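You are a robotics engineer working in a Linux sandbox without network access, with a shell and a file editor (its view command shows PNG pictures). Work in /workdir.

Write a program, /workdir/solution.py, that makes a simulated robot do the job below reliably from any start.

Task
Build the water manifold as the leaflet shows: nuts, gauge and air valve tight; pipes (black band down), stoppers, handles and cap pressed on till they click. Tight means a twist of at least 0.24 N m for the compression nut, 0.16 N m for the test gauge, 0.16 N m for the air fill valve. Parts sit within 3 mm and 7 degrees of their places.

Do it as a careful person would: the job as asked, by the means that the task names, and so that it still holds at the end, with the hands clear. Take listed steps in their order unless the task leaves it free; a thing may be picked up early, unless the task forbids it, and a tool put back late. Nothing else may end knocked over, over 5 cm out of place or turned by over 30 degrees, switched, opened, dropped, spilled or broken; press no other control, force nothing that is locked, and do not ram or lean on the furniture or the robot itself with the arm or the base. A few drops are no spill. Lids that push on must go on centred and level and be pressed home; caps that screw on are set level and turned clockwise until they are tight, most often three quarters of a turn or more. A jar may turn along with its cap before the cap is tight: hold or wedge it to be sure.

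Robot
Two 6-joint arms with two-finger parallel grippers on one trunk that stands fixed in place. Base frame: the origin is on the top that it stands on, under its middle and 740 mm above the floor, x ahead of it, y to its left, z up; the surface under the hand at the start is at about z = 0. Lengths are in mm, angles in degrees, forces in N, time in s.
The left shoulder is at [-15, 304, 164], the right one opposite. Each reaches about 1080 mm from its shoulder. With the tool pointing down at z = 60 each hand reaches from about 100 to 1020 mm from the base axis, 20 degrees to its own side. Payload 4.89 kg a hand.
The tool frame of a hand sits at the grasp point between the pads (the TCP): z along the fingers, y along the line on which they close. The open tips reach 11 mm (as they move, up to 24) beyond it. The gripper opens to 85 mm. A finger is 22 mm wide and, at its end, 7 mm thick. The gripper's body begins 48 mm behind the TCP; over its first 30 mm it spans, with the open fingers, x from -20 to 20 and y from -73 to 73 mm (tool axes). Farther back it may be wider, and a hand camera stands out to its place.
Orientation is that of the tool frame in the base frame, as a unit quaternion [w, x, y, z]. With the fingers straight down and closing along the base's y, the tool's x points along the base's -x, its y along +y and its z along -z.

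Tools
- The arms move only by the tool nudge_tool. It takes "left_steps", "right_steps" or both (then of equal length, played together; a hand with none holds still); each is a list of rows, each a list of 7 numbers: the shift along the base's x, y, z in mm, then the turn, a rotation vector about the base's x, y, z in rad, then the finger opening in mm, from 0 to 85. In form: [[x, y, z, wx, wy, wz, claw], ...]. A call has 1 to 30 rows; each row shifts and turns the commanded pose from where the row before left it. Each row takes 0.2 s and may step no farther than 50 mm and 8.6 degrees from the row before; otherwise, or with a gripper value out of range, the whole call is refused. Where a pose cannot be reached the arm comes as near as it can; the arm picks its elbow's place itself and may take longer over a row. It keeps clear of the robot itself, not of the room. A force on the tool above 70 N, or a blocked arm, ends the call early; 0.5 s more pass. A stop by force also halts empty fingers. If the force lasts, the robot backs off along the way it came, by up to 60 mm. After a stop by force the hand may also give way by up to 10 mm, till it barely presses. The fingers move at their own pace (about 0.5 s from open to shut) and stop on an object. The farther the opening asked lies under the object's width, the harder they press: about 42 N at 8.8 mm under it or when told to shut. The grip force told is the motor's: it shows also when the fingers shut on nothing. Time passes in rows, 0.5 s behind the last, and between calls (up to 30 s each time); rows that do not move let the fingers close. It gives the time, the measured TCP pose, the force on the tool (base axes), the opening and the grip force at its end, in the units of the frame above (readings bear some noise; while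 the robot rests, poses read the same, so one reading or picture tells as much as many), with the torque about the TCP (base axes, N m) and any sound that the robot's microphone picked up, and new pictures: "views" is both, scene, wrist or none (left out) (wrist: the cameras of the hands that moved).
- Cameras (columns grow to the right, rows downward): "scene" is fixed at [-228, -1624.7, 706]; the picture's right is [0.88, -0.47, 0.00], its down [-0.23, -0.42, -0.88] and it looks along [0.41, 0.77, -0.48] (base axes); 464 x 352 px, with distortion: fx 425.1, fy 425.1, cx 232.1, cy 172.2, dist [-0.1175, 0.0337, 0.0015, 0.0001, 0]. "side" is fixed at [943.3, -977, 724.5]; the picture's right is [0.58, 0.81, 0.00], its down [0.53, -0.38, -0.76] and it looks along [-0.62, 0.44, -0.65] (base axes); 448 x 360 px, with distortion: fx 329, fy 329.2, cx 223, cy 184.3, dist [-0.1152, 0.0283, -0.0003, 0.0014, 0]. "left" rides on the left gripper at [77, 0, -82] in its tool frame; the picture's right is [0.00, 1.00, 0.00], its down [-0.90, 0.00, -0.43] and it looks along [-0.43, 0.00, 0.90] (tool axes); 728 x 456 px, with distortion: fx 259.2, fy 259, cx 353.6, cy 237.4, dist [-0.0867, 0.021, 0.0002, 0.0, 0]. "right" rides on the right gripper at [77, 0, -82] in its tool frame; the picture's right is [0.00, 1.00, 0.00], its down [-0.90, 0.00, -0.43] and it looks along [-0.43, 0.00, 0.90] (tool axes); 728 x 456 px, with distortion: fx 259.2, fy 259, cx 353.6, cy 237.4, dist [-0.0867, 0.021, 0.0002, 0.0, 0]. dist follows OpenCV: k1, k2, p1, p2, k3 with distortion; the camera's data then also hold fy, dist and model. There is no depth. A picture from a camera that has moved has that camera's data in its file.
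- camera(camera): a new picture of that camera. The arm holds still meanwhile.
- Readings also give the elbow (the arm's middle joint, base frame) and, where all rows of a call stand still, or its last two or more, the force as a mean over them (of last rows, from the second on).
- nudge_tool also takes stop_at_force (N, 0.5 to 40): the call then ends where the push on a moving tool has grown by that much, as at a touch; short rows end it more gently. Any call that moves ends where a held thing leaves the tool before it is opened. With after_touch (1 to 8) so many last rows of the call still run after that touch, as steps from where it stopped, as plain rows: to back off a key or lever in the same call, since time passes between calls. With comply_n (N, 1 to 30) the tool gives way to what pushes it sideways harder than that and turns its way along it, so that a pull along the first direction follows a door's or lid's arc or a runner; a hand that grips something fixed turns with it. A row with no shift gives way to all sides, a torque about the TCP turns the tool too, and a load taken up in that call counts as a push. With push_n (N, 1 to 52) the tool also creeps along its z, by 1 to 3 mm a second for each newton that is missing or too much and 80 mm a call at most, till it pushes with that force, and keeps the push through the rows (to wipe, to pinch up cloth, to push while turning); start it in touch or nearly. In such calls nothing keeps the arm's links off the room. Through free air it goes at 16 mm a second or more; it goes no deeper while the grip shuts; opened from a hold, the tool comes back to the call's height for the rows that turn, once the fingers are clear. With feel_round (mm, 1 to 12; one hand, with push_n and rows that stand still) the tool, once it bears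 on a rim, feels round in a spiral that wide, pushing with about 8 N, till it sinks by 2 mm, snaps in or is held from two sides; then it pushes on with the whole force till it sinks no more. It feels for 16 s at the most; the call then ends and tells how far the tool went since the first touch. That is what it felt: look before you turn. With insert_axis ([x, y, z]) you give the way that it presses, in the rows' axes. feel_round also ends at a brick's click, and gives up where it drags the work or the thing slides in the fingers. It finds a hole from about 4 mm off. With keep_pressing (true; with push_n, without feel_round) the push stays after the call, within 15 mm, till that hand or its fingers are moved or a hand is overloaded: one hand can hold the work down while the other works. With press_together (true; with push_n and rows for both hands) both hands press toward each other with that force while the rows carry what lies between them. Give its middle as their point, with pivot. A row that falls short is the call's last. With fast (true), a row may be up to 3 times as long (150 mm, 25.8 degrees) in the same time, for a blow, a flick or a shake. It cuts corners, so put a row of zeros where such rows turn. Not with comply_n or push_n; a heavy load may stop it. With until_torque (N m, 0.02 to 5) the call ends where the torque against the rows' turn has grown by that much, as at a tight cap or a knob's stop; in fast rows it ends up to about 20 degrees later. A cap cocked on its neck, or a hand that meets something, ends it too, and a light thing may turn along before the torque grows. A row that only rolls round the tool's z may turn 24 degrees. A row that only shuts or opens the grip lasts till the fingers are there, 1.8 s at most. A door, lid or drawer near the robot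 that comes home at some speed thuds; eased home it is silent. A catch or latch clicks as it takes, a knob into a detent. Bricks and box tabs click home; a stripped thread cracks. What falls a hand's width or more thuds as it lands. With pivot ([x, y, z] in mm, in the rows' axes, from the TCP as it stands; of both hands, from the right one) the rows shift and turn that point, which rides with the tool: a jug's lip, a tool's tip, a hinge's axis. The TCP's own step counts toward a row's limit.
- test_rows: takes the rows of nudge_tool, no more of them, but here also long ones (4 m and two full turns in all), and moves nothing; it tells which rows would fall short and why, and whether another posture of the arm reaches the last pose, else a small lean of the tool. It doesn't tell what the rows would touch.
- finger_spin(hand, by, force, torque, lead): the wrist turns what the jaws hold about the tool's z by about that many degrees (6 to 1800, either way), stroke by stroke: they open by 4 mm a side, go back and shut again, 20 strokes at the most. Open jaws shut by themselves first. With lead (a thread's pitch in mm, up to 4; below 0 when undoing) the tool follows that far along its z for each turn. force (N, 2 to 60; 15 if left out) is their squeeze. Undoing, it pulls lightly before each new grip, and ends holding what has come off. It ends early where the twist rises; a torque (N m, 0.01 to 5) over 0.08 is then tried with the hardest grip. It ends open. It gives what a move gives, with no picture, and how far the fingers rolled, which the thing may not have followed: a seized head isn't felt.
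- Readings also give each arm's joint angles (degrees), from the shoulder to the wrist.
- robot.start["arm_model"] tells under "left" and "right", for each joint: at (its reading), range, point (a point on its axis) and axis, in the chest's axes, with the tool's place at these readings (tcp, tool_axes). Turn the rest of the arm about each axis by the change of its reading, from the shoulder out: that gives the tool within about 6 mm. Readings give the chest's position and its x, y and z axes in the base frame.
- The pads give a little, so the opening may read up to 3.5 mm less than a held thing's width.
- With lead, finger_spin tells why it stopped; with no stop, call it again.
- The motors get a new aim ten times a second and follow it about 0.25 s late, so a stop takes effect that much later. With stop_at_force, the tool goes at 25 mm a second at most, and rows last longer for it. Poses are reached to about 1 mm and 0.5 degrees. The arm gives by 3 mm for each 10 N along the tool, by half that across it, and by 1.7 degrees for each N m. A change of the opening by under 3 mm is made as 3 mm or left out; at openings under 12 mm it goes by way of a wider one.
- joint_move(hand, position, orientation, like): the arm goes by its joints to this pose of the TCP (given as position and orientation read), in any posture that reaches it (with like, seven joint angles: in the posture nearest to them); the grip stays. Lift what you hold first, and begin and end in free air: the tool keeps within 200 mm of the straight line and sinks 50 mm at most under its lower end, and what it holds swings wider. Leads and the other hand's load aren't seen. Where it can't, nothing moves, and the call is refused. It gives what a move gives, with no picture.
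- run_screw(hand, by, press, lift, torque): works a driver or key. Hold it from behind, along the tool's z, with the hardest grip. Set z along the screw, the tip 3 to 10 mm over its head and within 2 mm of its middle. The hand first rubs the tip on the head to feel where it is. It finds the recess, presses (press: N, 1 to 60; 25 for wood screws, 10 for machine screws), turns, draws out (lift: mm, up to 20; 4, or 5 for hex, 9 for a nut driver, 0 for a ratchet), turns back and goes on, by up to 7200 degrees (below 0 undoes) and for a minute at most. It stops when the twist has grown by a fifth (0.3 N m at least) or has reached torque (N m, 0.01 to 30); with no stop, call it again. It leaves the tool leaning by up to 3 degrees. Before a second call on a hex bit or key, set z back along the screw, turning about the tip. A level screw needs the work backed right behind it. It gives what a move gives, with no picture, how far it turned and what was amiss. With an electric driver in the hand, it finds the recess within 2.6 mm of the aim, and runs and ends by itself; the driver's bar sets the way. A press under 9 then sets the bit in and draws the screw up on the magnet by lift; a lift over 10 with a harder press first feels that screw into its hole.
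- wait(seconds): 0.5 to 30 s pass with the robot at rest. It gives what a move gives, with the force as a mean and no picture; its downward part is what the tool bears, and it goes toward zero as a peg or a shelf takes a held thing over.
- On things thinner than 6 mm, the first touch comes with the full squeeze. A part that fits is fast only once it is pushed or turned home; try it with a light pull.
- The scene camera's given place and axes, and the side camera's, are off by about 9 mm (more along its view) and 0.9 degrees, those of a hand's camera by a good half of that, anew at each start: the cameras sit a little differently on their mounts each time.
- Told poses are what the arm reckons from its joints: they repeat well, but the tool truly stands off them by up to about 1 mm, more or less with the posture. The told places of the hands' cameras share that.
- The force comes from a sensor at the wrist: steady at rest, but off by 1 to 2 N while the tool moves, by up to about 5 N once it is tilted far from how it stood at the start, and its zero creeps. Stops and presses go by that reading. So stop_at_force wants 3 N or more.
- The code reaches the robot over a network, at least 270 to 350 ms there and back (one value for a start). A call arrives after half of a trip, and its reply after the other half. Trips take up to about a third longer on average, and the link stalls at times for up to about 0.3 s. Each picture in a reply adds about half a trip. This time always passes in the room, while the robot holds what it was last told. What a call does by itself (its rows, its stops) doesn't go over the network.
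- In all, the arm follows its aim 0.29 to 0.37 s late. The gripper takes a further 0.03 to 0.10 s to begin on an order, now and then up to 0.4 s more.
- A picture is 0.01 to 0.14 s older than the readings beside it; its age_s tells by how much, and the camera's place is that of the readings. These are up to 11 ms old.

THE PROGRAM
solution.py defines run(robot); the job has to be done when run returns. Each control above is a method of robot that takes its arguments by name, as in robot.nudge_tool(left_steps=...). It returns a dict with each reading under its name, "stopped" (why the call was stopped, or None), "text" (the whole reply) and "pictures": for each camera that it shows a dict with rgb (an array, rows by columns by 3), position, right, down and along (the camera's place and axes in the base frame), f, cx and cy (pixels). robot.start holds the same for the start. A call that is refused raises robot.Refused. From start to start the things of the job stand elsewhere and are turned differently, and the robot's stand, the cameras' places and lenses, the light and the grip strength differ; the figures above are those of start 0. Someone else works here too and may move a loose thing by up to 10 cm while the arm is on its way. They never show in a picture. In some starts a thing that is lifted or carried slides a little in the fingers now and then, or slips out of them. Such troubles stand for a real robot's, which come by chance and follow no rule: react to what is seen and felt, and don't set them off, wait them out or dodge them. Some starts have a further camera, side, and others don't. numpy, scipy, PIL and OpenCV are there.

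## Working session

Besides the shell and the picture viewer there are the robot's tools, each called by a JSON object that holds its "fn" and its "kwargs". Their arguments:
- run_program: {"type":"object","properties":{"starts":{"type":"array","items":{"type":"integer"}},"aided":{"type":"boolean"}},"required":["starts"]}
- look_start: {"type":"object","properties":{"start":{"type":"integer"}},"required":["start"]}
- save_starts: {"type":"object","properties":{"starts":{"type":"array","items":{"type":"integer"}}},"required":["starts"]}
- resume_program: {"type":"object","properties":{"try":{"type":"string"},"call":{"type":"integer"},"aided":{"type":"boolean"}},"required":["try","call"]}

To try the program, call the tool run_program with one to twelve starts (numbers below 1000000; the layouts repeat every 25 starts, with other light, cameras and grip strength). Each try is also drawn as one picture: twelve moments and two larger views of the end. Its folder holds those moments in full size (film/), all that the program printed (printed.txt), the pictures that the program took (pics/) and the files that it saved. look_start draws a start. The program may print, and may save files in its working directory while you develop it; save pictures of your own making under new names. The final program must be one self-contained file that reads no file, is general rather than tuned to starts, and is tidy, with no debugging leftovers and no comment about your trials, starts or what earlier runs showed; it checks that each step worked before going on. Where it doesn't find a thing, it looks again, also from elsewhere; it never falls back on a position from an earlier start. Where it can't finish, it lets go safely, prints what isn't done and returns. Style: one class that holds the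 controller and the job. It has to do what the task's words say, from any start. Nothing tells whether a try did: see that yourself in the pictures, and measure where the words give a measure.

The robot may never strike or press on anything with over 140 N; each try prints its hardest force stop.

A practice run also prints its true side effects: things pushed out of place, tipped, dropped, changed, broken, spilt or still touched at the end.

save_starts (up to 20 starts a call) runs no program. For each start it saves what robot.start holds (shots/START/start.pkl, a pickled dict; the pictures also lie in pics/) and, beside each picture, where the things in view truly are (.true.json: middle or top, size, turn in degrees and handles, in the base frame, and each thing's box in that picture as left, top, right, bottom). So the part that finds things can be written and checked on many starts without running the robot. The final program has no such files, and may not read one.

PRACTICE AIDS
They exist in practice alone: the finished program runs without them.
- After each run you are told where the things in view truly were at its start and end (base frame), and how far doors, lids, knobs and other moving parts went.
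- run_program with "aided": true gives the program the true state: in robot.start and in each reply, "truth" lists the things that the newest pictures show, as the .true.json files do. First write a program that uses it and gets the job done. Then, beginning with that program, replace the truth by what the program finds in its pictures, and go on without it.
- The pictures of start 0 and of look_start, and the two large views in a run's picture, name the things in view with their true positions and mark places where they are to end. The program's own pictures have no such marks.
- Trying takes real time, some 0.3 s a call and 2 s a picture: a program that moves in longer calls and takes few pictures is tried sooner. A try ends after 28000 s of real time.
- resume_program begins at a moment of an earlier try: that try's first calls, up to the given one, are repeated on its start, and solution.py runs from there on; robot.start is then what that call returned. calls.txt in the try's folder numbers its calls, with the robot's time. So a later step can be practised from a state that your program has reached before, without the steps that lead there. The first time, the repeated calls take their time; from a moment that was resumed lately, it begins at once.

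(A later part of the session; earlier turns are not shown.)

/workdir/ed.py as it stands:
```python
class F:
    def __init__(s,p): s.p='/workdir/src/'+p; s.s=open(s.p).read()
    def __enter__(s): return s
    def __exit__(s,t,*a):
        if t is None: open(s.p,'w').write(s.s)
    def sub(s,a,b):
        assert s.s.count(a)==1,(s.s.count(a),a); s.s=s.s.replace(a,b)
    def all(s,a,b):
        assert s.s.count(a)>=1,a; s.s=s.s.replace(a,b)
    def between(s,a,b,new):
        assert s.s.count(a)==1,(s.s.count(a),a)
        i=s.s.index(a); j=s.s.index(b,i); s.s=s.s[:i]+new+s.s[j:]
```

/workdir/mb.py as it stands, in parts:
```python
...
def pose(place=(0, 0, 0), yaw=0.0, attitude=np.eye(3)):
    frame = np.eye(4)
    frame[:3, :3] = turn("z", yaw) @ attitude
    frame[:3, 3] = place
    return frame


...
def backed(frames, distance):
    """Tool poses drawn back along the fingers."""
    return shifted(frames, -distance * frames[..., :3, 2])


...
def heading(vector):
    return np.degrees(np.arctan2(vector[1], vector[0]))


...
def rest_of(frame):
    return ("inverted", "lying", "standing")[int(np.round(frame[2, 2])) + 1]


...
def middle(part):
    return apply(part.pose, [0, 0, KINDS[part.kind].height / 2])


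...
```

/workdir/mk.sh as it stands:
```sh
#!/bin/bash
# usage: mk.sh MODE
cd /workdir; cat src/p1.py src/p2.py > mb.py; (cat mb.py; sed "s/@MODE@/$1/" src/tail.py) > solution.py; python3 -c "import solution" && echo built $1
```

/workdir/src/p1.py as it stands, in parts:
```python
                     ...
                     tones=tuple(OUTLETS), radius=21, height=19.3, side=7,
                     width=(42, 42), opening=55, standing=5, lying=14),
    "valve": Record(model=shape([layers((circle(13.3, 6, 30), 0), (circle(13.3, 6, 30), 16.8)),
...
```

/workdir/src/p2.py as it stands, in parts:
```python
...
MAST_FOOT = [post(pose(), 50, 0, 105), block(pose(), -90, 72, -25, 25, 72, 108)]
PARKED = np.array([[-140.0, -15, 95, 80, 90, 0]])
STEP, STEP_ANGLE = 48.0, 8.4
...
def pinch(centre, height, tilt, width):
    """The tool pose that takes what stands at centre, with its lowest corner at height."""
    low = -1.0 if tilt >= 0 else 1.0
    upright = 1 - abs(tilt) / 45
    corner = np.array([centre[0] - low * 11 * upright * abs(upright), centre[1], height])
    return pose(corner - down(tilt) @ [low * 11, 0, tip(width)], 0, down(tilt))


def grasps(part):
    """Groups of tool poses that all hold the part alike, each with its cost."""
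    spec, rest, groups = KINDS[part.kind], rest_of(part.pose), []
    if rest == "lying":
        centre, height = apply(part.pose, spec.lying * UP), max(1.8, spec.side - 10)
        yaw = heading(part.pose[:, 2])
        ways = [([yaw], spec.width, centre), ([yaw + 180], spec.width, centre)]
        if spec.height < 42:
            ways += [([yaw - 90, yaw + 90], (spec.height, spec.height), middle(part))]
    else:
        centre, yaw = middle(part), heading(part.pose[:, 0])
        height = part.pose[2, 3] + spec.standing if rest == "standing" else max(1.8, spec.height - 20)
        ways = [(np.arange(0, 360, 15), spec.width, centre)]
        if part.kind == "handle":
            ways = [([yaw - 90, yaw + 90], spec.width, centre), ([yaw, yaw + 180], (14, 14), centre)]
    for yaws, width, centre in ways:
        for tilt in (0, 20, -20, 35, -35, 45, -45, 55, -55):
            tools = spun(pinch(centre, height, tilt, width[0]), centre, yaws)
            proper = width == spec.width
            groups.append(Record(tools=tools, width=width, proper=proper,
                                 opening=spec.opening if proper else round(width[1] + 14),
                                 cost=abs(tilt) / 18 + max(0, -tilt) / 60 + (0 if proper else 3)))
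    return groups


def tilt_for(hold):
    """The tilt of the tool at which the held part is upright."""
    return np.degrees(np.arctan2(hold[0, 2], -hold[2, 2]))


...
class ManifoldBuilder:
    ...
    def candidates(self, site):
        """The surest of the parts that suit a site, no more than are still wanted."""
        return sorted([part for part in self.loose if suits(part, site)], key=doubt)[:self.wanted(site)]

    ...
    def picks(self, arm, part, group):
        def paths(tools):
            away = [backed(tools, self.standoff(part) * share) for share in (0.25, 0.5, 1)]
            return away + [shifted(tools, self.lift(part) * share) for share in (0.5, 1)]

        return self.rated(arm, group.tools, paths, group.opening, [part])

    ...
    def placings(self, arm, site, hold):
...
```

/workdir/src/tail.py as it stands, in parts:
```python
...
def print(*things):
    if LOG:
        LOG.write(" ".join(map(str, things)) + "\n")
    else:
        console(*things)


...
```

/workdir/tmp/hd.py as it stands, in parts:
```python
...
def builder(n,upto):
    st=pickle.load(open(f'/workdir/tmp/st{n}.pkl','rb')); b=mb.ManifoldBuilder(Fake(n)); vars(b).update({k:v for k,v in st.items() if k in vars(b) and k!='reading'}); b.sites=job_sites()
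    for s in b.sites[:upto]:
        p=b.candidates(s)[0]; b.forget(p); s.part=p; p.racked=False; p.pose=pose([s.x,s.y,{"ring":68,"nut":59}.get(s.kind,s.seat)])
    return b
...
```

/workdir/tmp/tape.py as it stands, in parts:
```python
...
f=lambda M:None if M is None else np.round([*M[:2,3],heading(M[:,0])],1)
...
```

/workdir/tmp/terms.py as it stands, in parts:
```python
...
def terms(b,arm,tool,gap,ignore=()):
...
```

```bash
cd /workdir/tmp; cat dry.py hd.py terms.py; ls; ls ../runs | tail -30; nproc; free -m
```

```text
from tape import *
import solution as S, traceback, io
from fake import Fake
class Dry(S.ManifoldBuilder):
    def picture(self): self.robot.robot.r['clock']+=0.6; return None
    def notice(self,*a): pass
    def measure(self,part): self.picture(); return True
    def see_manifold(self): self.picture(); return True
    def calibrate(self): self.arm.calibrated=True; self.robot.robot.r['clock']+=25; self.travel(pose([330,0,330],0,down(0)),85)
    def holds(self,w): return True
    def search(self,sat,r):
        if not sat(): S.print('SEARCH')
        return sat()
    def lead_home(self,site,tool,feel):
        self.follow([shifted(tool,-(site.entry-site.seat)*UP)],step=5); self.robot.robot.r['clock']+=4; self.robot.robot.r['heard']='snap'; return True
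    def clicked(self): return self.arm.load.part.kind not in THREADS
    def swing(self,site,angle,rate,gap,feed=0.0,**o):
        r=super().swing(site,angle,rate,gap,feed,**o)
        if 'until_torque' in o:
            site.t=getattr(site,'t',0)+r
            if site.t>1150: self.reading['stopped']='torque'
        return r
def dry(n,verbose=False):
    st=pickle.load(open(f'/workdir/tmp/st{n}.pkl','rb')); fk=Fake(n); S.LOG=open(f'/workdir/tmp/dry{n}.txt','w',buffering=1)
    b=Dry(S.Spy(fk)); rd=b.reading; vars(b).update({k:v for k,v in st.items() if k in vars(b)}); b.sites=S.job_sites()
    for arm in b.arms:
        x,y,z,w=Rotation.from_matrix(arm.command[:3,:3]).as_quat(); fk.r[arm.name+'_position']=arm.command[:3,3].tolist(); fk.r[arm.name+'_orientation']=[w,x,y,z]
    b.reading=fk.r; t0=time.process_time(); out=[]
    for site in b.sites:
        c=fk.r['clock']
        try: b.complete(site); ok=''
        except RuntimeError as e: ok=' FAIL('+str(e)+')'; b.arm.load=None
        out.append(f"{site.kind[:2]}{b.arm.name[0].upper() if b.arm.name=='left' else ''}{fk.r['clock']-c:.0f}{ok}")
    t=open(f'/workdir/tmp/dry{n}.txt').read()
    print(n,f"clock {fk.r['clock']:.0f} cpu {time.process_time()-t0:.0f} staged {t.count('> put_down')} parks {t.count('> park')}",' '.join(out),flush=True)
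if __name__=='__main__':
    for n in sys.argv[1:]: dry(int(n))
from tape import *
import mb
from fake import Fake
def builder(n,upto):
    st=pickle.load(open(f'/workdir/tmp/st{n}.pkl','rb')); b=mb.ManifoldBuilder(Fake(n)); vars(b).update({k:v for k,v in st.items() if k in vars(b) and k!='reading'}); b.sites=job_sites()
    for s in b.sites[:upto]:
        p=b.candidates(s)[0]; b.forget(p); s.part=p; p.racked=False; p.pose=pose([s.x,s.y,{"ring":68,"nut":59}.get(s.kind,s.seat)])
    return b
if __name__=='__main__':
  for n in sorted(int(p[15:-4]) for p in glob.glob('/workdir/tmp/st[0-9]*.pkl')):
    b=builder(n,12); out=[]
    for s in b.sites[12:15]:
        o=''
        for arm in b.arms:
            ok=[]
            for t in (0,-10,-20,-35,-45,-55,20,35,45,55):
                hold=inv(pose(yaw=90)@pinch([0,0],5,t,42))
                if b.placings(arm,s,hold): ok.append(t)
            o+=f' {arm.name[0]}{ok}'.replace(', ',',')
        out.append(s.tone[0]+o)
    print(n,f(b.manifold),' | '.join(out))
from hd import *
def terms(b,arm,tool,gap,ignore=()):
    flat=tool[None]; j=joints_for(arm,flat)
    if np.isnan(j).any(): return 'no IK'
    links=posture(arm,j)[1]; sp=hand_spheres(gap); outline=np.vstack([hand_spheres(85)[:4], hand_spheres(85)[4::3]])
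    wrist, limbs = beads(links[4:]), beads(links[1:4]); c,r=joined(carried(flat,sp),wrist,beads(links[3:4])); far=joined(carried(flat,outline),wrist); whole=joined(far,limbs)
    others=posture(arm.other,PARKED)[1]+[(arm.other.base*[1,1,0],arm.other.base,72)]
    cells = np.clip((c[..., :2] - TABLE[0, 0, :2]) / CELL + 0.5, 0, np.array(TABLE.shape[:2]) - 1)
    outside, height = b.unknown[cells[..., 0].astype(int), cells[..., 1].astype(int)], c[..., 2]
    unseen = np.max([outside, (height - 100 + 1.75 * outside) / 2, height - 280], 0)
    d=dict(blocks=block_distance(c,r,b.obstacles(ignore)+MAST_FOOT),unseen=(unseen-r).min(1),foot=block_distance(*far,foot_blocks(arm))-11,sh=capsule_distance(*far,*links[0])-10,up=capsule_distance(*far,*links[1])-22,pole=capsule_distance(*whole,*MAST_POLE)-12,other=np.min([capsule_distance(*whole,*l)-35 for l in others],0))
    return f'{j[0].round(0)} '+' '.join(f'{k} {v[0]:.0f}' for k,v in d.items() if v[0]<15)
if __name__=='__main__':
  for n,k in ((0,12),(4,12),(4,14),(15,12),(15,13),(3,14)):
    b=builder(n,12); s=b.sites[k]
    for arm in b.arms[:1 if n in(0,4) else 2]:
      for t in (0,-12,-20,20,35):
        hold=inv(pose(yaw=90)@pinch([0,0],5,t,42))
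        T=b.entry_poses(s,hold); T=T[np.argmax([(apply(inv(b.manifold),apply(x,[0,0,-100] if t else [-77,0,0]))[1])*(-1 if t else 1) for x in T])]
        print(n,s.tone,arm.name,t,terms(b,arm,shifted(T,-(s.entry-s.seat)*UP),49),'||',terms(b,arm,shifted(T,45*UP),49))
a.png
b.png
c.png
c9.py
cal1.pkl
cal101.pkl
cal126.pkl
cal176.pkl
cal26.pkl
cal51.pkl
cal76.pkl
col.py
corr3.npy
corr3l.npy
d1.txt
d2.txt
dry.py
dry0.txt
dry1.txt
dry10.txt
dry11.txt
dry13.txt
dry2.txt
dry3.txt
dry4.txt
e1.py
fake.py
hd.py
hd2.py
layout.py
m3.pkl
mapv.py
mkst.py
r1.py
sheet_right_0.png
sheet_right_18.png
sheet_right_9.png
sheet_scene_0.png
sheet_scene_18.png
sheet_scene_9.png
st0.pkl
st1.pkl
st10.pkl
st11.pkl
st13.pkl
st15.pkl
st16.pkl
st18.pkl
st2.pkl
st21.pkl
st22.pkl
st24.pkl
st3.pkl
st4.pkl
st5.pkl
st6.pkl
st7.pkl
st8.pkl
st9.pkl
sv.py
sv2.py
sv3.py
t1.py
t2.py
t3.py
t4.py
t5.py
t6.py
t7.py
t8.py
tape.py
terms.py
tones.pkl
truth0.pkl
truth1.pkl
truth10.pkl
truth11.pkl
truth12.pkl
truth13.pkl
truth14.pkl
truth15.pkl
truth16.pkl
truth17.pkl
truth18.pkl
truth19.pkl
truth2.pkl
truth20.pkl
truth21.pkl
truth22.pkl
truth23.pkl
truth24.pkl
truth3.pkl
truth4.pkl
truth5.pkl
truth6.pkl
truth7.pkl
truth8.pkl
truth9.pkl
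008_start151
008_start176
008_start26
008_start51
008_start76
009_start1
009_start101
009_start26
009_start51
009_start76
010_start200
010_start202
010_start203
010_start204
010_start205
010_start207
010_start209
010_start218
011_start201
011_start206
011_start208
011_start209
011_start210
011_start211
011_start213
011_start215
011_start216
011_start221
011_start222
011_start224
2
               total        used        free      shared  buff/cache   available
Mem:            3987         291        3780          13          77        3695
Swap:              0           0           0
```

View /workdir/start0/pics/000_side.png

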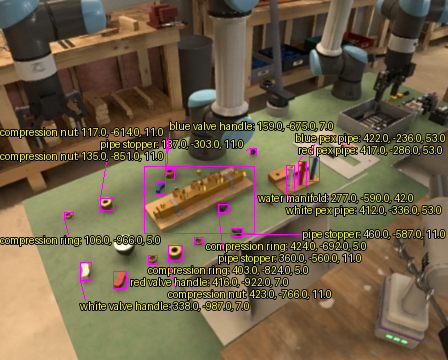

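```bash
cd /workdir; cat tmp/hd2.py; cat tmp/fake.py; cat tmp/tape.py; cat tmp/mapv.py
```

```text
from hd import *
import terms
for pan in (-140,-165):
  mb.PARKED[0,0]=pan
  for n in (0,4,15,3,13,9):
    b=builder(n,12); out=[]
    for s in b.sites[12:15]:
        o=''
        for arm in b.arms:
            ok=[]
            for t in (0,2,-5,-8,-11,-14,-20,12,16,20):
                hold=inv(pose(yaw=90)@pinch([0,0],10,t,42)); T=b.entry_poses(s,hold)
                r=b.clearance(arm,[shifted(T,z*UP) for z in (-7.7,10,45)],49).min(0).max()
                if r>-3: ok.append(f'{t}:{r:.0f}')
            o+=f' {arm.name[0]}['+' '.join(ok)+']'
        out.append(s.tone[0]+o)
    print(pan,n,'\n        '.join(out))
import sys,pickle,time; sys.path[:0]=['/workdir']
import numpy as np
from scipy.spatial.transform import Rotation
class Fake:
    replay=True
    class Refused(Exception): pass
    def __init__(s,n,start=None):
        s.start=start or pickle.load(open(f'/workdir/shots/{n}/start.pkl','rb')); s.r={k:v for k,v in s.start.items() if k not in('pictures','arm_model')}; s.r['clock']=0
        s.width=None
    def nudge_tool(s,left_steps=None,right_steps=None,pivot=None,**o):
        h='left' if left_steps else 'right'; rows=np.array(left_steps or right_steps)
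        assert 1<=len(rows)<=30
        p=np.array(s.r[h+'_position'],float); w,x,y,z=s.r[h+'_orientation']; R=Rotation.from_quat([x,y,z,w])
        c=None if pivot is None else p+pivot
        for row in rows:
            d=Rotation.from_rotvec(row[3:6]); q=p
            if c is None: p=p+row[:3]
            else: p=c+d.apply(p-c)+row[:3]; c=c+row[:3]
            roll=np.linalg.norm(np.cross(row[3:6],R.as_matrix()[:,2]))<2e-3
            assert np.linalg.norm(p-q)<=50 and np.degrees(np.linalg.norm(row[3:6]))<=(24 if roll else 8.6),(row,p-q)
            R=d*R
        x,y,z,w=R.as_quat(); s.r=dict(s.r); s.r[h+'_position']=p.round(1).tolist(); s.r[h+'_orientation']=np.round([w,x,y,z],3).tolist()
        s.r[h+'_finger_gap']=rows[-1][6] if s.width is None else max(s.width,rows[-1][6]); s.r['stopped']=None; s.r['text']=''; s.r['clock']+=0.9+0.2*len(rows)
        return s.r
    def camera(s,camera):
        s.r['clock']+=0.4
        return {'pictures':{camera:s.start['pictures'][camera]}}
if __name__=='__main__':
    import solution
    b=solution.ManifoldBuilder(solution.Spy(Fake(int(sys.argv[1]))))
    b.survey()
import sys,pickle,time,glob; sys.path[:0]=['/workdir']
import numpy as np,cv2
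from mb import *
from sheet import sheet
def load(run):
    d=glob.glob(f'/workdir/runs/{run}')[-1] if '*' in run else f'/workdir/runs/{run}'
    out=[]
    with open(d+'/tape.pkl','rb') as f:
        while True:
            try: out.append(pickle.load(f))
            except Exception: break
    return out
def decode(p): return {**p,'rgb':cv2.imdecode(p['rgb'],-1)}
def toolpose(r,h): o=r[h+'_orientation']; return pose(r[h+'_position'],0,Rotation.from_quat([*o[1:],o[0]]).as_matrix())
def shots(tape):
    """(call, hand, picture, reading)"""
    r=tape[0][2]; out=[]
    for k,(name,a,reply) in enumerate(tape):
        if name=='nudge_tool': r=reply
        if name=='camera': out.append((k,a['camera'],reply['pictures'][a['camera']],r))
    return out
def view_of(shot,mount=None):
    k,h,p,r=shot; p=decode(p)
    v=make_view(p,np.eye(4) if mount is None else mount,toolpose(r,h),min(85,r[h+'_finger_gap']),18 if mount is None else 5); v.bgr=p['rgb'][...,::-1].copy(); v.call=k
    return v
def overlay(im,view,model,frame,col,step=1.5,zoom=1,corner=(0,0)):
    P,_=visible_edges(model,apply(inv(frame),view.eye[:3,3]),step)
    for p in (project(view,apply(frame,P))-corner+0.5)*zoom-0.5: cv2.circle(im,(int(round(p[0])),int(round(p[1]))),0,col,-1)
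def text(im,s,u,col=(255,255,255),sc=0.4): cv2.putText(im,s,(int(u[0]),int(u[1])),0,sc,col,1,cv2.LINE_AA)
def state(run,name='end.pkl'): return Record(**pickle.load(open(f'/workdir/runs/{run}/{name}','rb')))
f=lambda M:None if M is None else np.round([*M[:2,3],heading(M[:,0])],1)
class Replay:
    replay=True
    class Refused(Exception): pass
    def __init__(s,run): s.tape=load(run); s.k=0; s.start=s.out(s.tape[0][2])
    def out(s,r): r=dict(r); r['pictures']={k:decode(p) for k,p in r['pictures'].items()}; return r
    def next(s,name,a):
        s.k+=1
        if s.k>=len(s.tape): raise SystemExit('tape ends')
        n,b,r=s.tape[s.k]
        if n!=name: raise SystemExit(f'diverged at {s.k}')
        return s.out(r)
    def nudge_tool(s,**a): return s.next('nudge_tool',a)
    def camera(s,**a): return s.next('camera',a)
import json,os
def pic_views(run,mount=None):
    d=f'/workdir/runs/{run}/pics/'; out=[]
    cam=None
    for fn in sorted(glob.glob(d+'*_right.json')):
        p=json.load(open(fn)); p['rgb']=cv2.imread(fn[:-4]+'png')[...,::-1].copy()
        a,_,b=np.linalg.svd(np.array([p[k] for k in('right','down','along')]).T); told=pose(p['position'],0,a@b)
        if cam is None:
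            s=np.sin(np.radians(25.46)); c=np.cos(np.radians(25.46))
            cam=pose([77,0,-82],0,np.array([[0,1,0],[-c,0,-s],[-s,0,c]]).T); continue
        v=make_view(p,np.eye(4) if mount is None else mount,told@inv(cam),85,18 if mount is None else 5); v.bgr=p['rgb'][...,::-1].copy(); v.call=int(os.path.basename(fn)[:3]); out.append(v)
    return out
from tape import *
def draw(st,sc=3):
    b=Record(**st); im=np.zeros((*b.bare.shape,3),np.uint8); im[b.bare]=(60,110,60); im[b.unknown<0]=(40,40,140)
    im=cv2.resize(im[::-1,::-1],None,fx=sc,fy=sc,interpolation=0)
    P=lambda p:np.int32(np.c_[(TABLE[0,-1,1]-p[:,1])/CELL*sc,(TABLE[-1,0,0]-p[:,0])/CELL*sc])
    for m,F in((MANIFOLD,b.manifold),(RACK,b.rack),(EASEL,b.easel),*[(KINDS[p.kind].model,p.pose) for p in b.loose]):
        for s in m.solids: cv2.polylines(im,[cv2.convexHull(P(apply(F,s)))],True,(255,255,255))
    for a in b.arms: cv2.circle(im,tuple(P(a.base[None])[0]),int(75/CELL*sc),(255,200,0))
    return im[20*sc:-30*sc,60*sc:-30*sc]
if __name__=='__main__': sheet([draw(pickle.load(open(f'/workdir/tmp/st{n}.pkl','rb')),2) for n in sys.argv[1:]],'/workdir/tmp/a.png',2,1)
```

```bash
cd /workdir; python3 - <<'E'
from ed import F
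with F('p1.py') as f:
    f.sub("width=(42, 42), opening=55, standing=5, lying=14)","width=(42, 42), opening=55, standing=10, lying=14)")
with F('p2.py') as f:
    f.sub("for tilt in (0, 20, -20, 35, -35, 45, -45, 55, -55):\n            tools","for tilt in (2, 12, -13, 22, -22, 35, -35, 45, -45, 55, -55):\n            tools")
    f.sub("PARKED = np.array([[-140.0,","PARKED = np.array([[-155.0,")
E
./mk.sh full; cd tmp; export OMP_NUM_THREADS=1; (python3 dry.py 0 3 4 5 6 7 8 > d1.txt 2>&1 &) ; timeout 570 python3 dry.py 9 13 15 16 18 21 22 24 > d2.txt 2>&1; cat d1.txt d2.txt
```

```text
built full
0 clock 1325 cpu 80 staged 5 parks 0 pi25 pi25 pi25 ri25 ri26 ri27 nu266 nu170 nu148 st27 st45 st46 ha0 FAIL(the white handle could not be made fast) ha52 ha56 va195 ca25 ga143
3 clock 1233 cpu 142 staged 2 parks 0 pi25 pi24 pi25 ri26 ri27 ri28 nu265 nu146 nu183 st27 st27 st26 ha32 ha53 ha0 FAIL(the blue handle could not be made fast) va153 ca20 ga147
4 clock 1190 cpu 195 staged 3 parks 0 pi25 pi25 pi26 ri27 ri27 ri27 nu266 nu161 nu147 st44 st50 st48 ha0 FAIL(the white handle could not be made fast) ha0 FAIL(the red handle could not be made fast) ha0 FAIL(the blue handle could not be made fast) va149 ca21 ga147
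5 clock 1482 cpu 28 staged 5 parks 0 pi24 pi25 pi26 ri28 ri28 ri25 nu269 nu151 nu302 st26 st28 st47 ha50 ha53 ha57 va155 ca21 ga166
6 clock 1301 cpu 30 staged 5 parks 0 pi24 pi24 pi26 ri25 ri26 ri27 nu266 nu149 nu147 st53 st44 st49 ha47 ha28 ha30 va169 ca21 ga146
7 clock 1347 cpu 28 staged 4 parks 0 pi26 pi26 pi28 ri26 ri30 ri26 nu269 nu151 nu177 st24 st27 st53 ha53 ha52 ha27 va165 ca21 ga164
8 clock 1392 cpu 28 staged 5 parks 2 pi24 pi26 pi26 ri28 ri27 ri27 nu266 nu150 nu173 st24 st27 st47 ha48 haL120 ha43 va159 ca20 ga157
9 clock 1265 cpu 22 staged 3 parks 0 pi25 pi26 pi26 ri27 ri26 ri27 nu265 nu155 nu147 st24 st26 st46 ha26 ha48 ha48 va157 ca23 ga144
13 clock 1301 cpu 100 staged 6 parks 0 pi23 pi25 pi26 ri27 ri27 ri27 nu266 nu148 nu167 st26 st50 st44 ha65 ha0 FAIL(the red handle could not be made fast) ha54 va159 ca23 ga145
15 clock 1237 cpu 162 staged 2 parks 0 pi25 pi25 pi25 ri27 ri27 ri28 nu268 nu220 nu147 st25 st26 st42 ha0 FAIL(the white handle could not be made fast) ha0 FAIL(the red handle could not be made fast) ha0 FAIL(the blue handle could not be made fast) va177 ca21 ga153
16 clock 1265 cpu 153 staged 5 parks 0 pi23 pi26 pi27 ri27 ri26 ri26 nu266 nu149 nu152 st25 st50 st48 ha54 ha0 FAIL(the red handle could not be made fast) ha45 va158 ca21 ga143
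18 clock 1371 cpu 33 staged 4 parks 2 pi25 pi26 pi26 ri26 ri27 ri26 nu269 nu146 nuL227 stL24 stL27 stL43 haL47 haL57 haL46 vaL140 caL24 ga166
21 clock 1372 cpu 36 staged 7 parks 0 pi24 pi24 pi25 ri26 ri26 ri29 nu266 nu176 nu146 st24 st44 st44 ha69 ha62 ha26 va190 ca23 ga146
22 clock 1316 cpu 26 staged 4 parks 1 pi24 pi25 pi25 ri26 ri26 ri27 nu266 nu152 nu147 st23 st45 st49 haL68 haL49 haL26 vaL165 caL29 gaL145
24 clock 1330 cpu 32 staged 7 parks 0 pi25 pi24 pi26 ri26 ri25 ri26 nu267 nu149 nu149 st52 st46 st50 ha45 ha45 ha47 va161 ca24 ga142
```

```bash
cd /workdir/tmp; cat > hd3.py <<'E'
from hd import *
from terms import terms
for n,k in ((0,12),(3,14),(4,12),(4,13),(13,13),(15,12),(15,13),(16,13)):
    b=builder(n,12); s=b.sites[k]
    p=b.candidates(s)[0]
    print('==',n,s.tone,'manifold',f(b.manifold),rest_of(p.pose),middle(p).round(0),heading(p.pose[:,0]).round(),heading(p.pose[:,2]).round())
    for arm in b.arms:
        o=[];
        for t in (2,12,-13,22,-22,35,-35,45,-45,55,-55):
            hold=inv(pose(yaw=90)@pinch([0,0],10,t,42))
            if b.placings(arm,s,hold): o.append(t)
        pk=[(round(np.degrees(np.arctan2(g.tools[0][2,0],-g.tools[0][2,2]))),g.width[0],round(tilt_for(inv(g.tools[0])@p.pose))) for g in grasps(p) if b.picks(arm,p,g)]
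        print('  ',arm.name,'place',o,'\n      picks',pk)
E
OMP_NUM_THREADS=1 python3 hd3.py
```

```text
== 0 white manifold [ 276.7 -590.8  -89.7] lying [ 337. -988.    7.] -14.0 -104.0
   right place [2, 12, -13] 
      picks [(2, 42, -88), (12, 42, -78), (-13, 42, -103), (-22, 42, -112), (12, 42, 102), (22, 42, 112), (35, 42, 125), (2, 19.3, -8), (12, 19.3, 3), (-13, 19.3, -31), (22, 19.3, 12), (-22, 19.3, -34), (35, 19.3, 23), (-35, 19.3, -50), (45, 19.3, 24), (-45, 19.3, -66), (55, 19.3, 41)]
   left place [] 
      picks []
== 3 blue manifold [ 220.4 -154.   -92.4] lying [ 258. -425.    7.] -81.0 -171.0
   right place [2] 
      picks [(-22, 42, -112), (-35, 42, -125), (-45, 42, -135), (22, 42, 112), (35, 42, 125), (45, 42, 135), (55, 42, 145), (-35, 19.3, -70)]
   left place [2, 12, -13, 22, -22, 35, -35, 45, -45, 55, -55] 
      picks [(-13, 42, -103), (-22, 42, -112), (-35, 42, -125), (22, 42, 112), (35, 42, 125), (2, 19.3, -34), (12, 19.3, -27), (-13, 19.3, -49)]
== 4 white manifold [ 303.  -489.6  -98.3] lying [ 246. -893.    7.] 169.0 79.0
   right place [2] 
      picks [(12, 42, -78), (22, 42, -68), (2, 42, 92), (12, 42, 102), (-13, 42, 77), (-22, 42, 68), (2, 19.3, -5), (12, 19.3, -6), (-13, 19.3, -13), (22, 19.3, 16), (-22, 19.3, -29), (35, 19.3, 29), (-35, 19.3, -40), (45, 19.3, 28), (-45, 19.3, -62)]
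   left place [] 
      picks []
== 4 red manifold [ 303.  -489.6  -98.3] lying [ 439. -772.    7.] 108.0 18.0
   right place [2] 
      picks [(2, 42, -88), (12, 42, -78), (-13, 42, -103), (22, 42, -68), (-22, 42, -112), (35, 42, -55), (2, 42, 92), (12, 42, 102), (-13, 42, 77), (22, 42, 112), (-22, 42, 68), (35, 42, 125), (-35, 42, 55), (45, 42, 135), (2, 19.3, -20), (12, 19.3, -31), (-13, 19.3, -53), (22, 19.3, -21), (-22, 19.3, -59), (35, 19.3, 6), (45, 19.3, 5)]
   left place [] 
      picks []
== 13 red manifold [230.  -33.6 -84.2] lying [  21. -162.    7.] -42.0 -132.0
   right place [2, 12, -13, 22, -22, 35] 
      picks [(-13, 42, -103), (-22, 42, -112), (12, 42, 102), (22, 42, 112), (35, 42, 125), (45, 42, 135), (2, 19.3, -14), (12, 19.3, -36), (-13, 19.3, -62)]
   left place [2, 12, -13, 22, -22, 35] 
      picks [(-35, 42, -125), (-45, 42, -135), (35, 42, 125), (45, 42, 135), (12, 19.3, -36), (-13, 19.3, -62), (22, 19.3, -43), (-22, 19.3, -80), (35, 19.3, -10), (-35, 19.3, -90), (45, 19.3, 1), (-45, 19.3, -91), (55, 19.3, 15)]
== 15 white manifold [ 181.5 -207.4   -7.8] lying [ 156. -542.    7.] 131.0 41.0
   right place [2] 
      picks [(35, 19.3, 8)]
   left place [2, 12, 22] 
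      picks []
== 15 red manifold [ 181.5 -207.4   -7.8] lying [ 224. -536.    7.] -82.0 -172.0
   right place [] 
      picks [(-22, 42, -112), (-35, 42, -125), (-45, 42, -135), (22, 42, 112), (35, 42, 125), (45, 42, 135), (55, 42, 145), (22, 19.3, 88), (35, 19.3, 103)]
   left place [2, 12] 
      picks []
== 16 red manifold [236.9  -1.4 -65.9] lying [422.  41.   7.] -40.0 -130.0
   right place [2, 12, -13, 22, -22, 35] 
      picks [(2, 42, -88), (12, 42, -78), (22, 42, -68), (2, 42, 92), (12, 42, 102), (-13, 42, 77), (22, 42, 112), (-22, 42, 68), (35, 42, 125), (2, 19.3, 11), (12, 19.3, 27), (-13, 19.3, 30), (22, 19.3, 39), (-22, 19.3, -7), (35, 19.3, 64), (-35, 19.3, -8)]
   left place [2, 12, -13, 22, -22, 35] 
      picks [(2, 42, -88), (12, 42, -78), (-13, 42, -103), (22, 42, -68), (-22, 42, -112), (35, 42, -55), (2, 42, 92), (12, 42, 102), (-13, 42, 77), (22, 42, 112), (-22, 42, 68), (35, 42, 125), (-35, 42, 55), (2, 19.3, 11), (12, 19.3, 27), (-13, 19.3, 30), (22, 19.3, 39), (-22, 19.3, -7), (35, 19.3, 64), (-35, 19.3, -8)]
```

```bash
cd /workdir/tmp; cat > hd4.py <<'E'
from hd import *
from terms import terms
for n,k in ((15,12),(15,13),(16,13),(4,12)):
    b=builder(n,12); s=b.sites[k]
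    p=b.candidates(s)[0]
    print('==',n,s.tone,'manifold',f(b.manifold),rest_of(p.pose),middle(p).round(0),heading(p.pose[:,0]).round(),heading(p.pose[:,2]).round())
    arm=b.arms[0]
    for g in grasps(p):
        for T in g.tools:
            t=round(np.degrees(np.arctan2(T[2,0],-T[2,2])))
            if t in(2,-13,22,-22,45,-45): print(g.width[0],t,round(tilt_for(inv(T)@p.pose)),terms(b,arm,T,g.opening,[p]),'||',terms(b,arm,backed(T,60),g.opening,[p]))
E
OMP_NUM_THREADS=1 python3 hd4.py; python3 mapv.py 15 16 4 3
```

```text
== 15 white manifold [ 181.5 -207.4   -7.8] lying [ 156. -542.    7.] 131.0 41.0
42 2 -88 [-107.  -76.  166.   92.   91. -148.] foot -19 sh -36 up -33 || [-106.  -75.  158.   85.   91. -147.] foot 6 sh -41 up -40
42 -13 -103 [-123.  -66.  164.   86.   87. -165.] foot -7 sh -54 up -50 || [-125.  -64.  155.   78.   87. -167.] foot 7 sh -49 up -46
42 22 -68 [ -68.  -46.  170.  132.  111. -111.] foot -45 sh -47 up -71 || [ -58.  -53.  161.  112.  112. -100.] foot 9 sh 3 up -5 pole -0
42 -22 -112 [-128.  -52.  163.   89.   86. -170.] foot -6 sh -44 up -42 || [-129.  -52.  154.   81.   87. -171.] foot 11 sh -36 up -35
42 45 -45 [-35.  -6. 165. 147. 133. -71.] blocks 12 foot -24 sh -25 up -42 || [-24. -17. 155. 116. 130. -57.] 
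42 -45 -135 [-132.  -16.  157.   96.   85. -175.] foot -2 sh -10 up -10 || [-133.  -17.  149.   87.   86. -176.] 
42 2 92 [-113.  -76.  166.   88.   89.   26.] foot -13 sh -55 up -48 || [-113.  -74.  157.   81.   89.   25.] foot 8 sh -59 up -53
42 -13 77 [-86. -66. 169. 111. 100.  52.] foot -35 sh -33 up -57 pole 7 || [-80. -66. 160. 100. 101.  58.] foot 8 sh -21 up -5 pole -32
42 22 112 [-128.  -52.  163.   89.   86.   10.] foot -5 sh -67 up -68 || [-129.  -52.  154.   81.   87.    9.] foot 14 sh -46 up -50
42 -22 68 [-68. -46. 170. 132. 111.  69.] foot -45 sh -47 up -71 || [-58. -53. 161. 112. 112.  80.] foot 11 sh 1 up -5 pole -0
42 45 135 [-132.  -16.  157.   96.   85.    5.] foot 2 sh -47 up -47 || [-133.  -17.  149.   87.   86.    4.] sh -4 up -4
42 -45 45 [-35.  -6. 165. 147. 133. 109.] blocks 12 foot -24 sh -25 up -42 || [-24. -17. 155. 116. 130. 123.] 
19.3 2 -35 [-107.  -68.  166.   97.   92.  -58.] foot -13 sh -36 up -30 || [-105.  -68.  157.   88.   92.  -57.] foot -11 sh -44 up -39
19.3 2 39 [-118.  -86.  165.   80.   88.  111.] blocks 11 foot -16 sh -47 up -47 || [-119.  -82.  157.   75.   88.  109.] sh -60 up -61
19.3 -13 -49 no IK || no IK
19.3 -13 22 [-91. -38. 162. 114.  99. 139.] foot -2 sh 9 up -12 || [-88. -42. 153. 100.  98. 142.] 
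19.3 22 2 [-83. -24. 157. 115. 102. -33.] sh 10 || [-80. -28. 148. 102. 101. -30.] 
19.3 22 48 no IK || no IK
19.3 -22 -48 no IK || no IK
19.3 -22 -2 [-83. -24. 157. 115. 102. 147.]  || [-80. -28. 148. 102. 101. 150.] 
19.3 45 4 [-74.   2. 144. 103. 107. -18.] unseen 7 || [-71.   1. 135.  93. 105. -16.] unseen -2
19.3 45 83 no IK || no IK
19.3 -45 -83 no IK || no IK
19.3 -45 -4 [-74.   2. 144. 103. 107. 162.] unseen 7 || [-71.   1. 135.  93. 105. 164.] unseen -26
== 15 red manifold [ 181.5 -207.4   -7.8] lying [ 224. -536.    7.] -82.0 -172.0
42 2 -88 [-82. -45. 165. 120.  88.  90.] foot -16 sh -14 up -36 || [-83. -55. 157. 102.  88.  89.] sh -8 up -8
42 -13 -103 [-61. -24. 160. 131. 102. 111.] foot 2 sh 14 up -5 || [-57. -33. 152. 114. 102. 115.] 
42 22 -68 [-127.  -82.  164.   65.   75.   42.] foot -4 sh -72 up -68 || [-142.  -82.  155.   53.   79.   28.] sh -75 up -71
42 -22 -112 [-52. -15. 156. 129. 109. 121.]  || [-48. -22. 148. 113. 108. 126.] 
42 45 -45 [-165.  -74.  166.   47.   85.    5.] foot -16 sh -101 up -101 || [-168.  -60.  160.   55.   87.    3.] foot -6 sh -101 up -101
42 -45 -135 [-38.   5. 144. 114. 121. 144.]  || [-33.   3. 135. 100. 118. 148.] 
42 2 92 [-76. -38. 164. 126.  92. -84.] foot -16 sh -10 up -31 || [-75. -48. 156. 108.  92. -83.] sh 10 up 11
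42 -13 77 [-104.  -68.  166.   93.   78. -113.] foot -12 sh -25 up -28 || [-112.  -73.  157.   77.   79. -121.] sh -63 up -62
42 22 112 [-52. -15. 156. 129. 109. -59.]  || [-48. -22. 148. 113. 108. -54.] 
42 -22 68 [-127.  -82.  164.   65.   75. -138.] foot -4 sh -72 up -68 || [-142.  -82.  155.   53.   79. -152.] sh -75 up -71
42 45 135 [-38.   5. 144. 114. 121. -36.]  || [-33.   3. 135. 100. 118. -32.] 
42 -45 45 [-165.  -74.  166.   47.   85. -175.] foot -16 sh -101 up -101 || [-168.  -60.  160.   55.   87. -177.] foot -1 sh -101 up -101
19.3 2 68 [ -77.  -42.  165.  125.   90. -175.] foot -18 sh -16 up -37 || [ -77.  -53.  157.  106.   90. -175.] pole 15
19.3 2 -51 [-77. -38. 163. 123.  90.   4.] foot -11 sh -9 up -25 || [-77. -48. 155. 106.  90.   4.] sh -13 up -12
19.3 -13 54 [ -78.  -27.  158.  118.   89. -177.] up 12 || [ -78.  -33.  150.  103.   89. -177.] 
19.3 -13 -66 [-74. -57. 170. 126.  92.   7.] foot -41 sh -43 up -68 pole -8 || [-73. -70. 161. 105.  92.   8.] sh -45 up -44 pole -57
19.3 22 88 [ -71.  -71.  174.  124.   94. -170.] foot -67 sh -62 up -91 pole -62 || [ -66.  -82.  165.  104.   96. -166.] foot -11 sh -18 up -27 pole -90
19.3 22 -32 [-79. -18. 153. 113.  89.   3.]  || [-79. -23. 145. 100.  89.   2.] 
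19.3 -22 44 [ -79.  -18.  153.  113.   89. -177.] unseen 9 || [ -79.  -23.  145.  100.   89. -178.] unseen 6
19.3 -22 -77 [-71. -71. 174. 124.  94.  10.] foot -67 sh -62 up -91 pole -62 || [-66. -82. 165. 104.  96.  14.] foot -11 sh -48 up -46 pole -90
19.3 45 111 no IK || [ -15.  -24.  177.  174.  131. -121.] foot -79 sh -83 up -114
19.3 45 -10 [-80.   4. 141. 100.  89.   1.] unseen -28 || [-80.   3. 132.  90.  89.   1.] unseen -46
19.3 -45 21 [ -80.    4.  141.  100.   89. -179.] unseen -28 || [ -80.    3.  132.   90.   89. -179.] unseen -56
19.3 -45 -100 no IK || [-15. -24. 177. 174. 131.  59.] foot -79 sh -83 up -114
== 16 red manifold [236.9  -1.4 -65.9] lying [422.  41.   7.] -40.0 -130.0
42 2 -88 [ 38.  26. 110. 138.  90. 169.] blocks 10 || [ 38.  20. 108. 130.  90. 169.] 
42 -13 -103 [ 40.  31.  98. 116.  92. 170.] blocks 5 || [ 40.  28.  92. 107.  92. 170.] 
42 22 -68 [ 36.  25. 124. 170.  85. 168.] blocks 4 || [ 36.  15. 126. 162.  85. 167.] 
42 -22 -112 [ 40.  35.  89. 103.  94. 171.] blocks 4 || [ 40.  34.  82.  94.  93. 171.] 
42 45 -45 [ 33.  35. 136. 214.  78. 168.] blocks -5 || [ 31.  24. 143. 210.  77. 167.] blocks -2
42 -45 -135 [ 41.  50.  66.  71.  96. 174.] blocks -17 || [ 42.  54.  52.  61.  96. 174.] blocks -18
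42 2 92 [ 39.  27. 107. 132.  90. -11.] blocks 9 || [ 39.  22. 104. 124.  90. -11.] 
42 -13 77 [ 37.  24. 118. 155.  87. -12.] blocks 12 || [ 37.  16. 118. 147.  87. -12.] 
42 22 112 [ 40.  35.  89. 103.  94.  -9.] blocks 4 || [40. 34. 82. 94. 93. -9.] 
42 -22 68 [ 36.  25. 124. 170.  85. -12.] blocks 4 || [ 36.  15. 126. 162.  85. -13.] 
42 45 135 [41. 50. 66. 71. 96. -6.] blocks 4 || [42. 54. 52. 61. 96. -6.] blocks 2
42 -45 45 [ 33.  35. 136. 214.  78. -12.] blocks -6 || [ 31.  24. 143. 210.  77. -13.] blocks -2
19.3 2 11 [  40.   27.  108.  135.   92. -100.]  || [  40.   21.  105.  127.   92. -100.] 
19.3 2 -36 [ 38.  27. 108. 134.  88.  78.]  || [ 38.  21. 105. 126.  88.  78.] 
19.3 -13 30 [  33.   27.  108.  130.   78. -107.] blocks 12 || [  32.   21.  105.  122.   78. -108.] 
19.3 -13 -52 [ 44.  28. 107. 136. 103.  84.] blocks 12 || [ 45.  23. 104. 128. 103.  85.] 
19.3 22 39 [ 48.  30. 107. 137. 112. -92.] blocks 10 || [ 50.  25. 103. 128. 112. -90.] 
19.3 22 -26 [ 30.  27. 107. 127.  69.  68.]  || [ 28.  23. 104. 118.  70.  66.] 
19.3 -22 -7 [  30.   27.  107.  127.   69. -112.] blocks -3 || [  28.   23.  104.  118.   70. -114.] blocks 10
19.3 -22 -65 [ 48.  30. 107. 137. 112.  88.] blocks 10 || [ 50.  25. 103. 128. 112.  90.] 
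19.3 45 75 [ 56.  36. 103. 133. 135. -81.] blocks -7 || [ 60.  33.  99. 122. 134. -75.] 
19.3 45 2 [ 22.  33. 103. 111.  51.  53.] blocks -14 || [ 18.  30.  99. 101.  53.  49.] blocks -21
19.3 -45 -3 [  22.   33.  103.  111.   51. -127.] blocks -17 || [  18.   30.   99.  101.   53. -131.] blocks -31
19.3 -45 -83 [ 56.  36. 103. 133. 135.  99.] blocks -7 || [ 60.  33.  99. 122. 134. 105.] 
== 4 white manifold [ 303.  -489.6  -98.3] lying [ 246. -893.    7.] 169.0 79.0
42 2 -88 [ -83.   18.  123.  143.   91. -162.] unseen -5 || [ -83.   11.  120.  133.   91. -162.] 
42 -13 -103 [ -85.   22.  113.  122.   86. -165.] unseen -31 || [ -86.   18.  108.  113.   87. -165.] unseen -15
42 22 -68 [ -80.   19.  134.  174.   98. -160.] blocks 11 || [ -79.    8.  135.  163.   98. -159.] 
42 -22 -112 [ -86.   25.  106.  110.   85. -166.] unseen -46 || [ -87.   23.  100.  101.   85. -167.] unseen -43
42 45 -45 [ -74.   33.  142.  216.  109. -160.] blocks -6 || [ -71.   22.  147.  209.  111. -157.] blocks -2
42 -45 -135 [ -88.   38.   88.   82.   81. -171.] unseen -76 || [ -89.   39.   78.   73.   82. -171.] unseen -110
42 2 92 [-84.  19. 120. 137.  89.  17.]  || [-84.  13. 117. 127.  89.  17.] 
42 -13 77 [-82.  17. 129. 159.  94.  19.] blocks 15 || [-81.   8. 128. 149.  94.  20.] 
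42 22 112 [-86.  25. 106. 110.  85.  14.] unseen -6 || [-87.  23. 100. 101.  85.  13.] unseen 1
42 -22 68 [-80.  19. 134. 174.  98.  20.] blocks 11 || [-79.   8. 135. 163.  98.  21.] 
42 45 135 [-88.  38.  88.  82.  81.   9.] unseen -76 || [-89.  39.  78.  73.  82.   9.] unseen -77
42 -45 45 [-74.  33. 142. 216. 109.  20.] blocks -6 || [-71.  22. 147. 209. 111.  23.] blocks -2
19.3 2 -5 [-83.  19. 120. 138.  92. -72.] blocks 12 unseen 14 || [-83.  13. 117. 129.  92. -71.] 
19.3 2 -60 [-85.  18. 122. 140.  88. 106.] blocks 13 unseen 14 || [-85.  12. 119. 131.  88. 106.] 
19.3 -13 -13 [-90.  17. 126. 145.  77. -79.]  || [-92.   9. 124. 135.  77. -80.] 
19.3 -13 -74 [-78.  21. 115. 132. 102. 114.] blocks 8 unseen 14 || [-77.  17. 111. 122. 102. 115.] 
19.3 22 16 [-74.  24. 111. 125. 110. -61.] blocks 4 unseen 9 || [-72.  21. 106. 116. 109. -59.] 
19.3 22 -39 [-95.  17. 129. 148.  68.  97.]  || [-98.   8. 127. 137.  68.  94.] 
19.3 -22 -29 [-95.  17. 129. 148.  68. -83.]  || [-98.   8. 127. 137.  68. -86.] 
19.3 -22 -82 [-74.  24. 111. 125. 110. 119.] blocks 4 unseen 9 || [-72.  21. 106. 116. 109. 121.] 
19.3 45 28 [-67.  34.  99. 104. 126. -46.] blocks -6 unseen 4 || [-64.  34.  91.  94. 124. -43.] unseen 0
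19.3 45 -13 [-107.   21.  134.  149.   45.   82.]  || [-113.   12.  133.  134.   46.   74.] 
19.3 -45 -62 [-107.   21.  134.  149.   45.  -98.]  || [-113.   12.  133.  134.   46. -106.] 
19.3 -45 -103 [-67.  34.  99. 104. 126. 134.] blocks -6 unseen 4 || [-64.  34.  91.  94. 124. 137.] unseen 0
```

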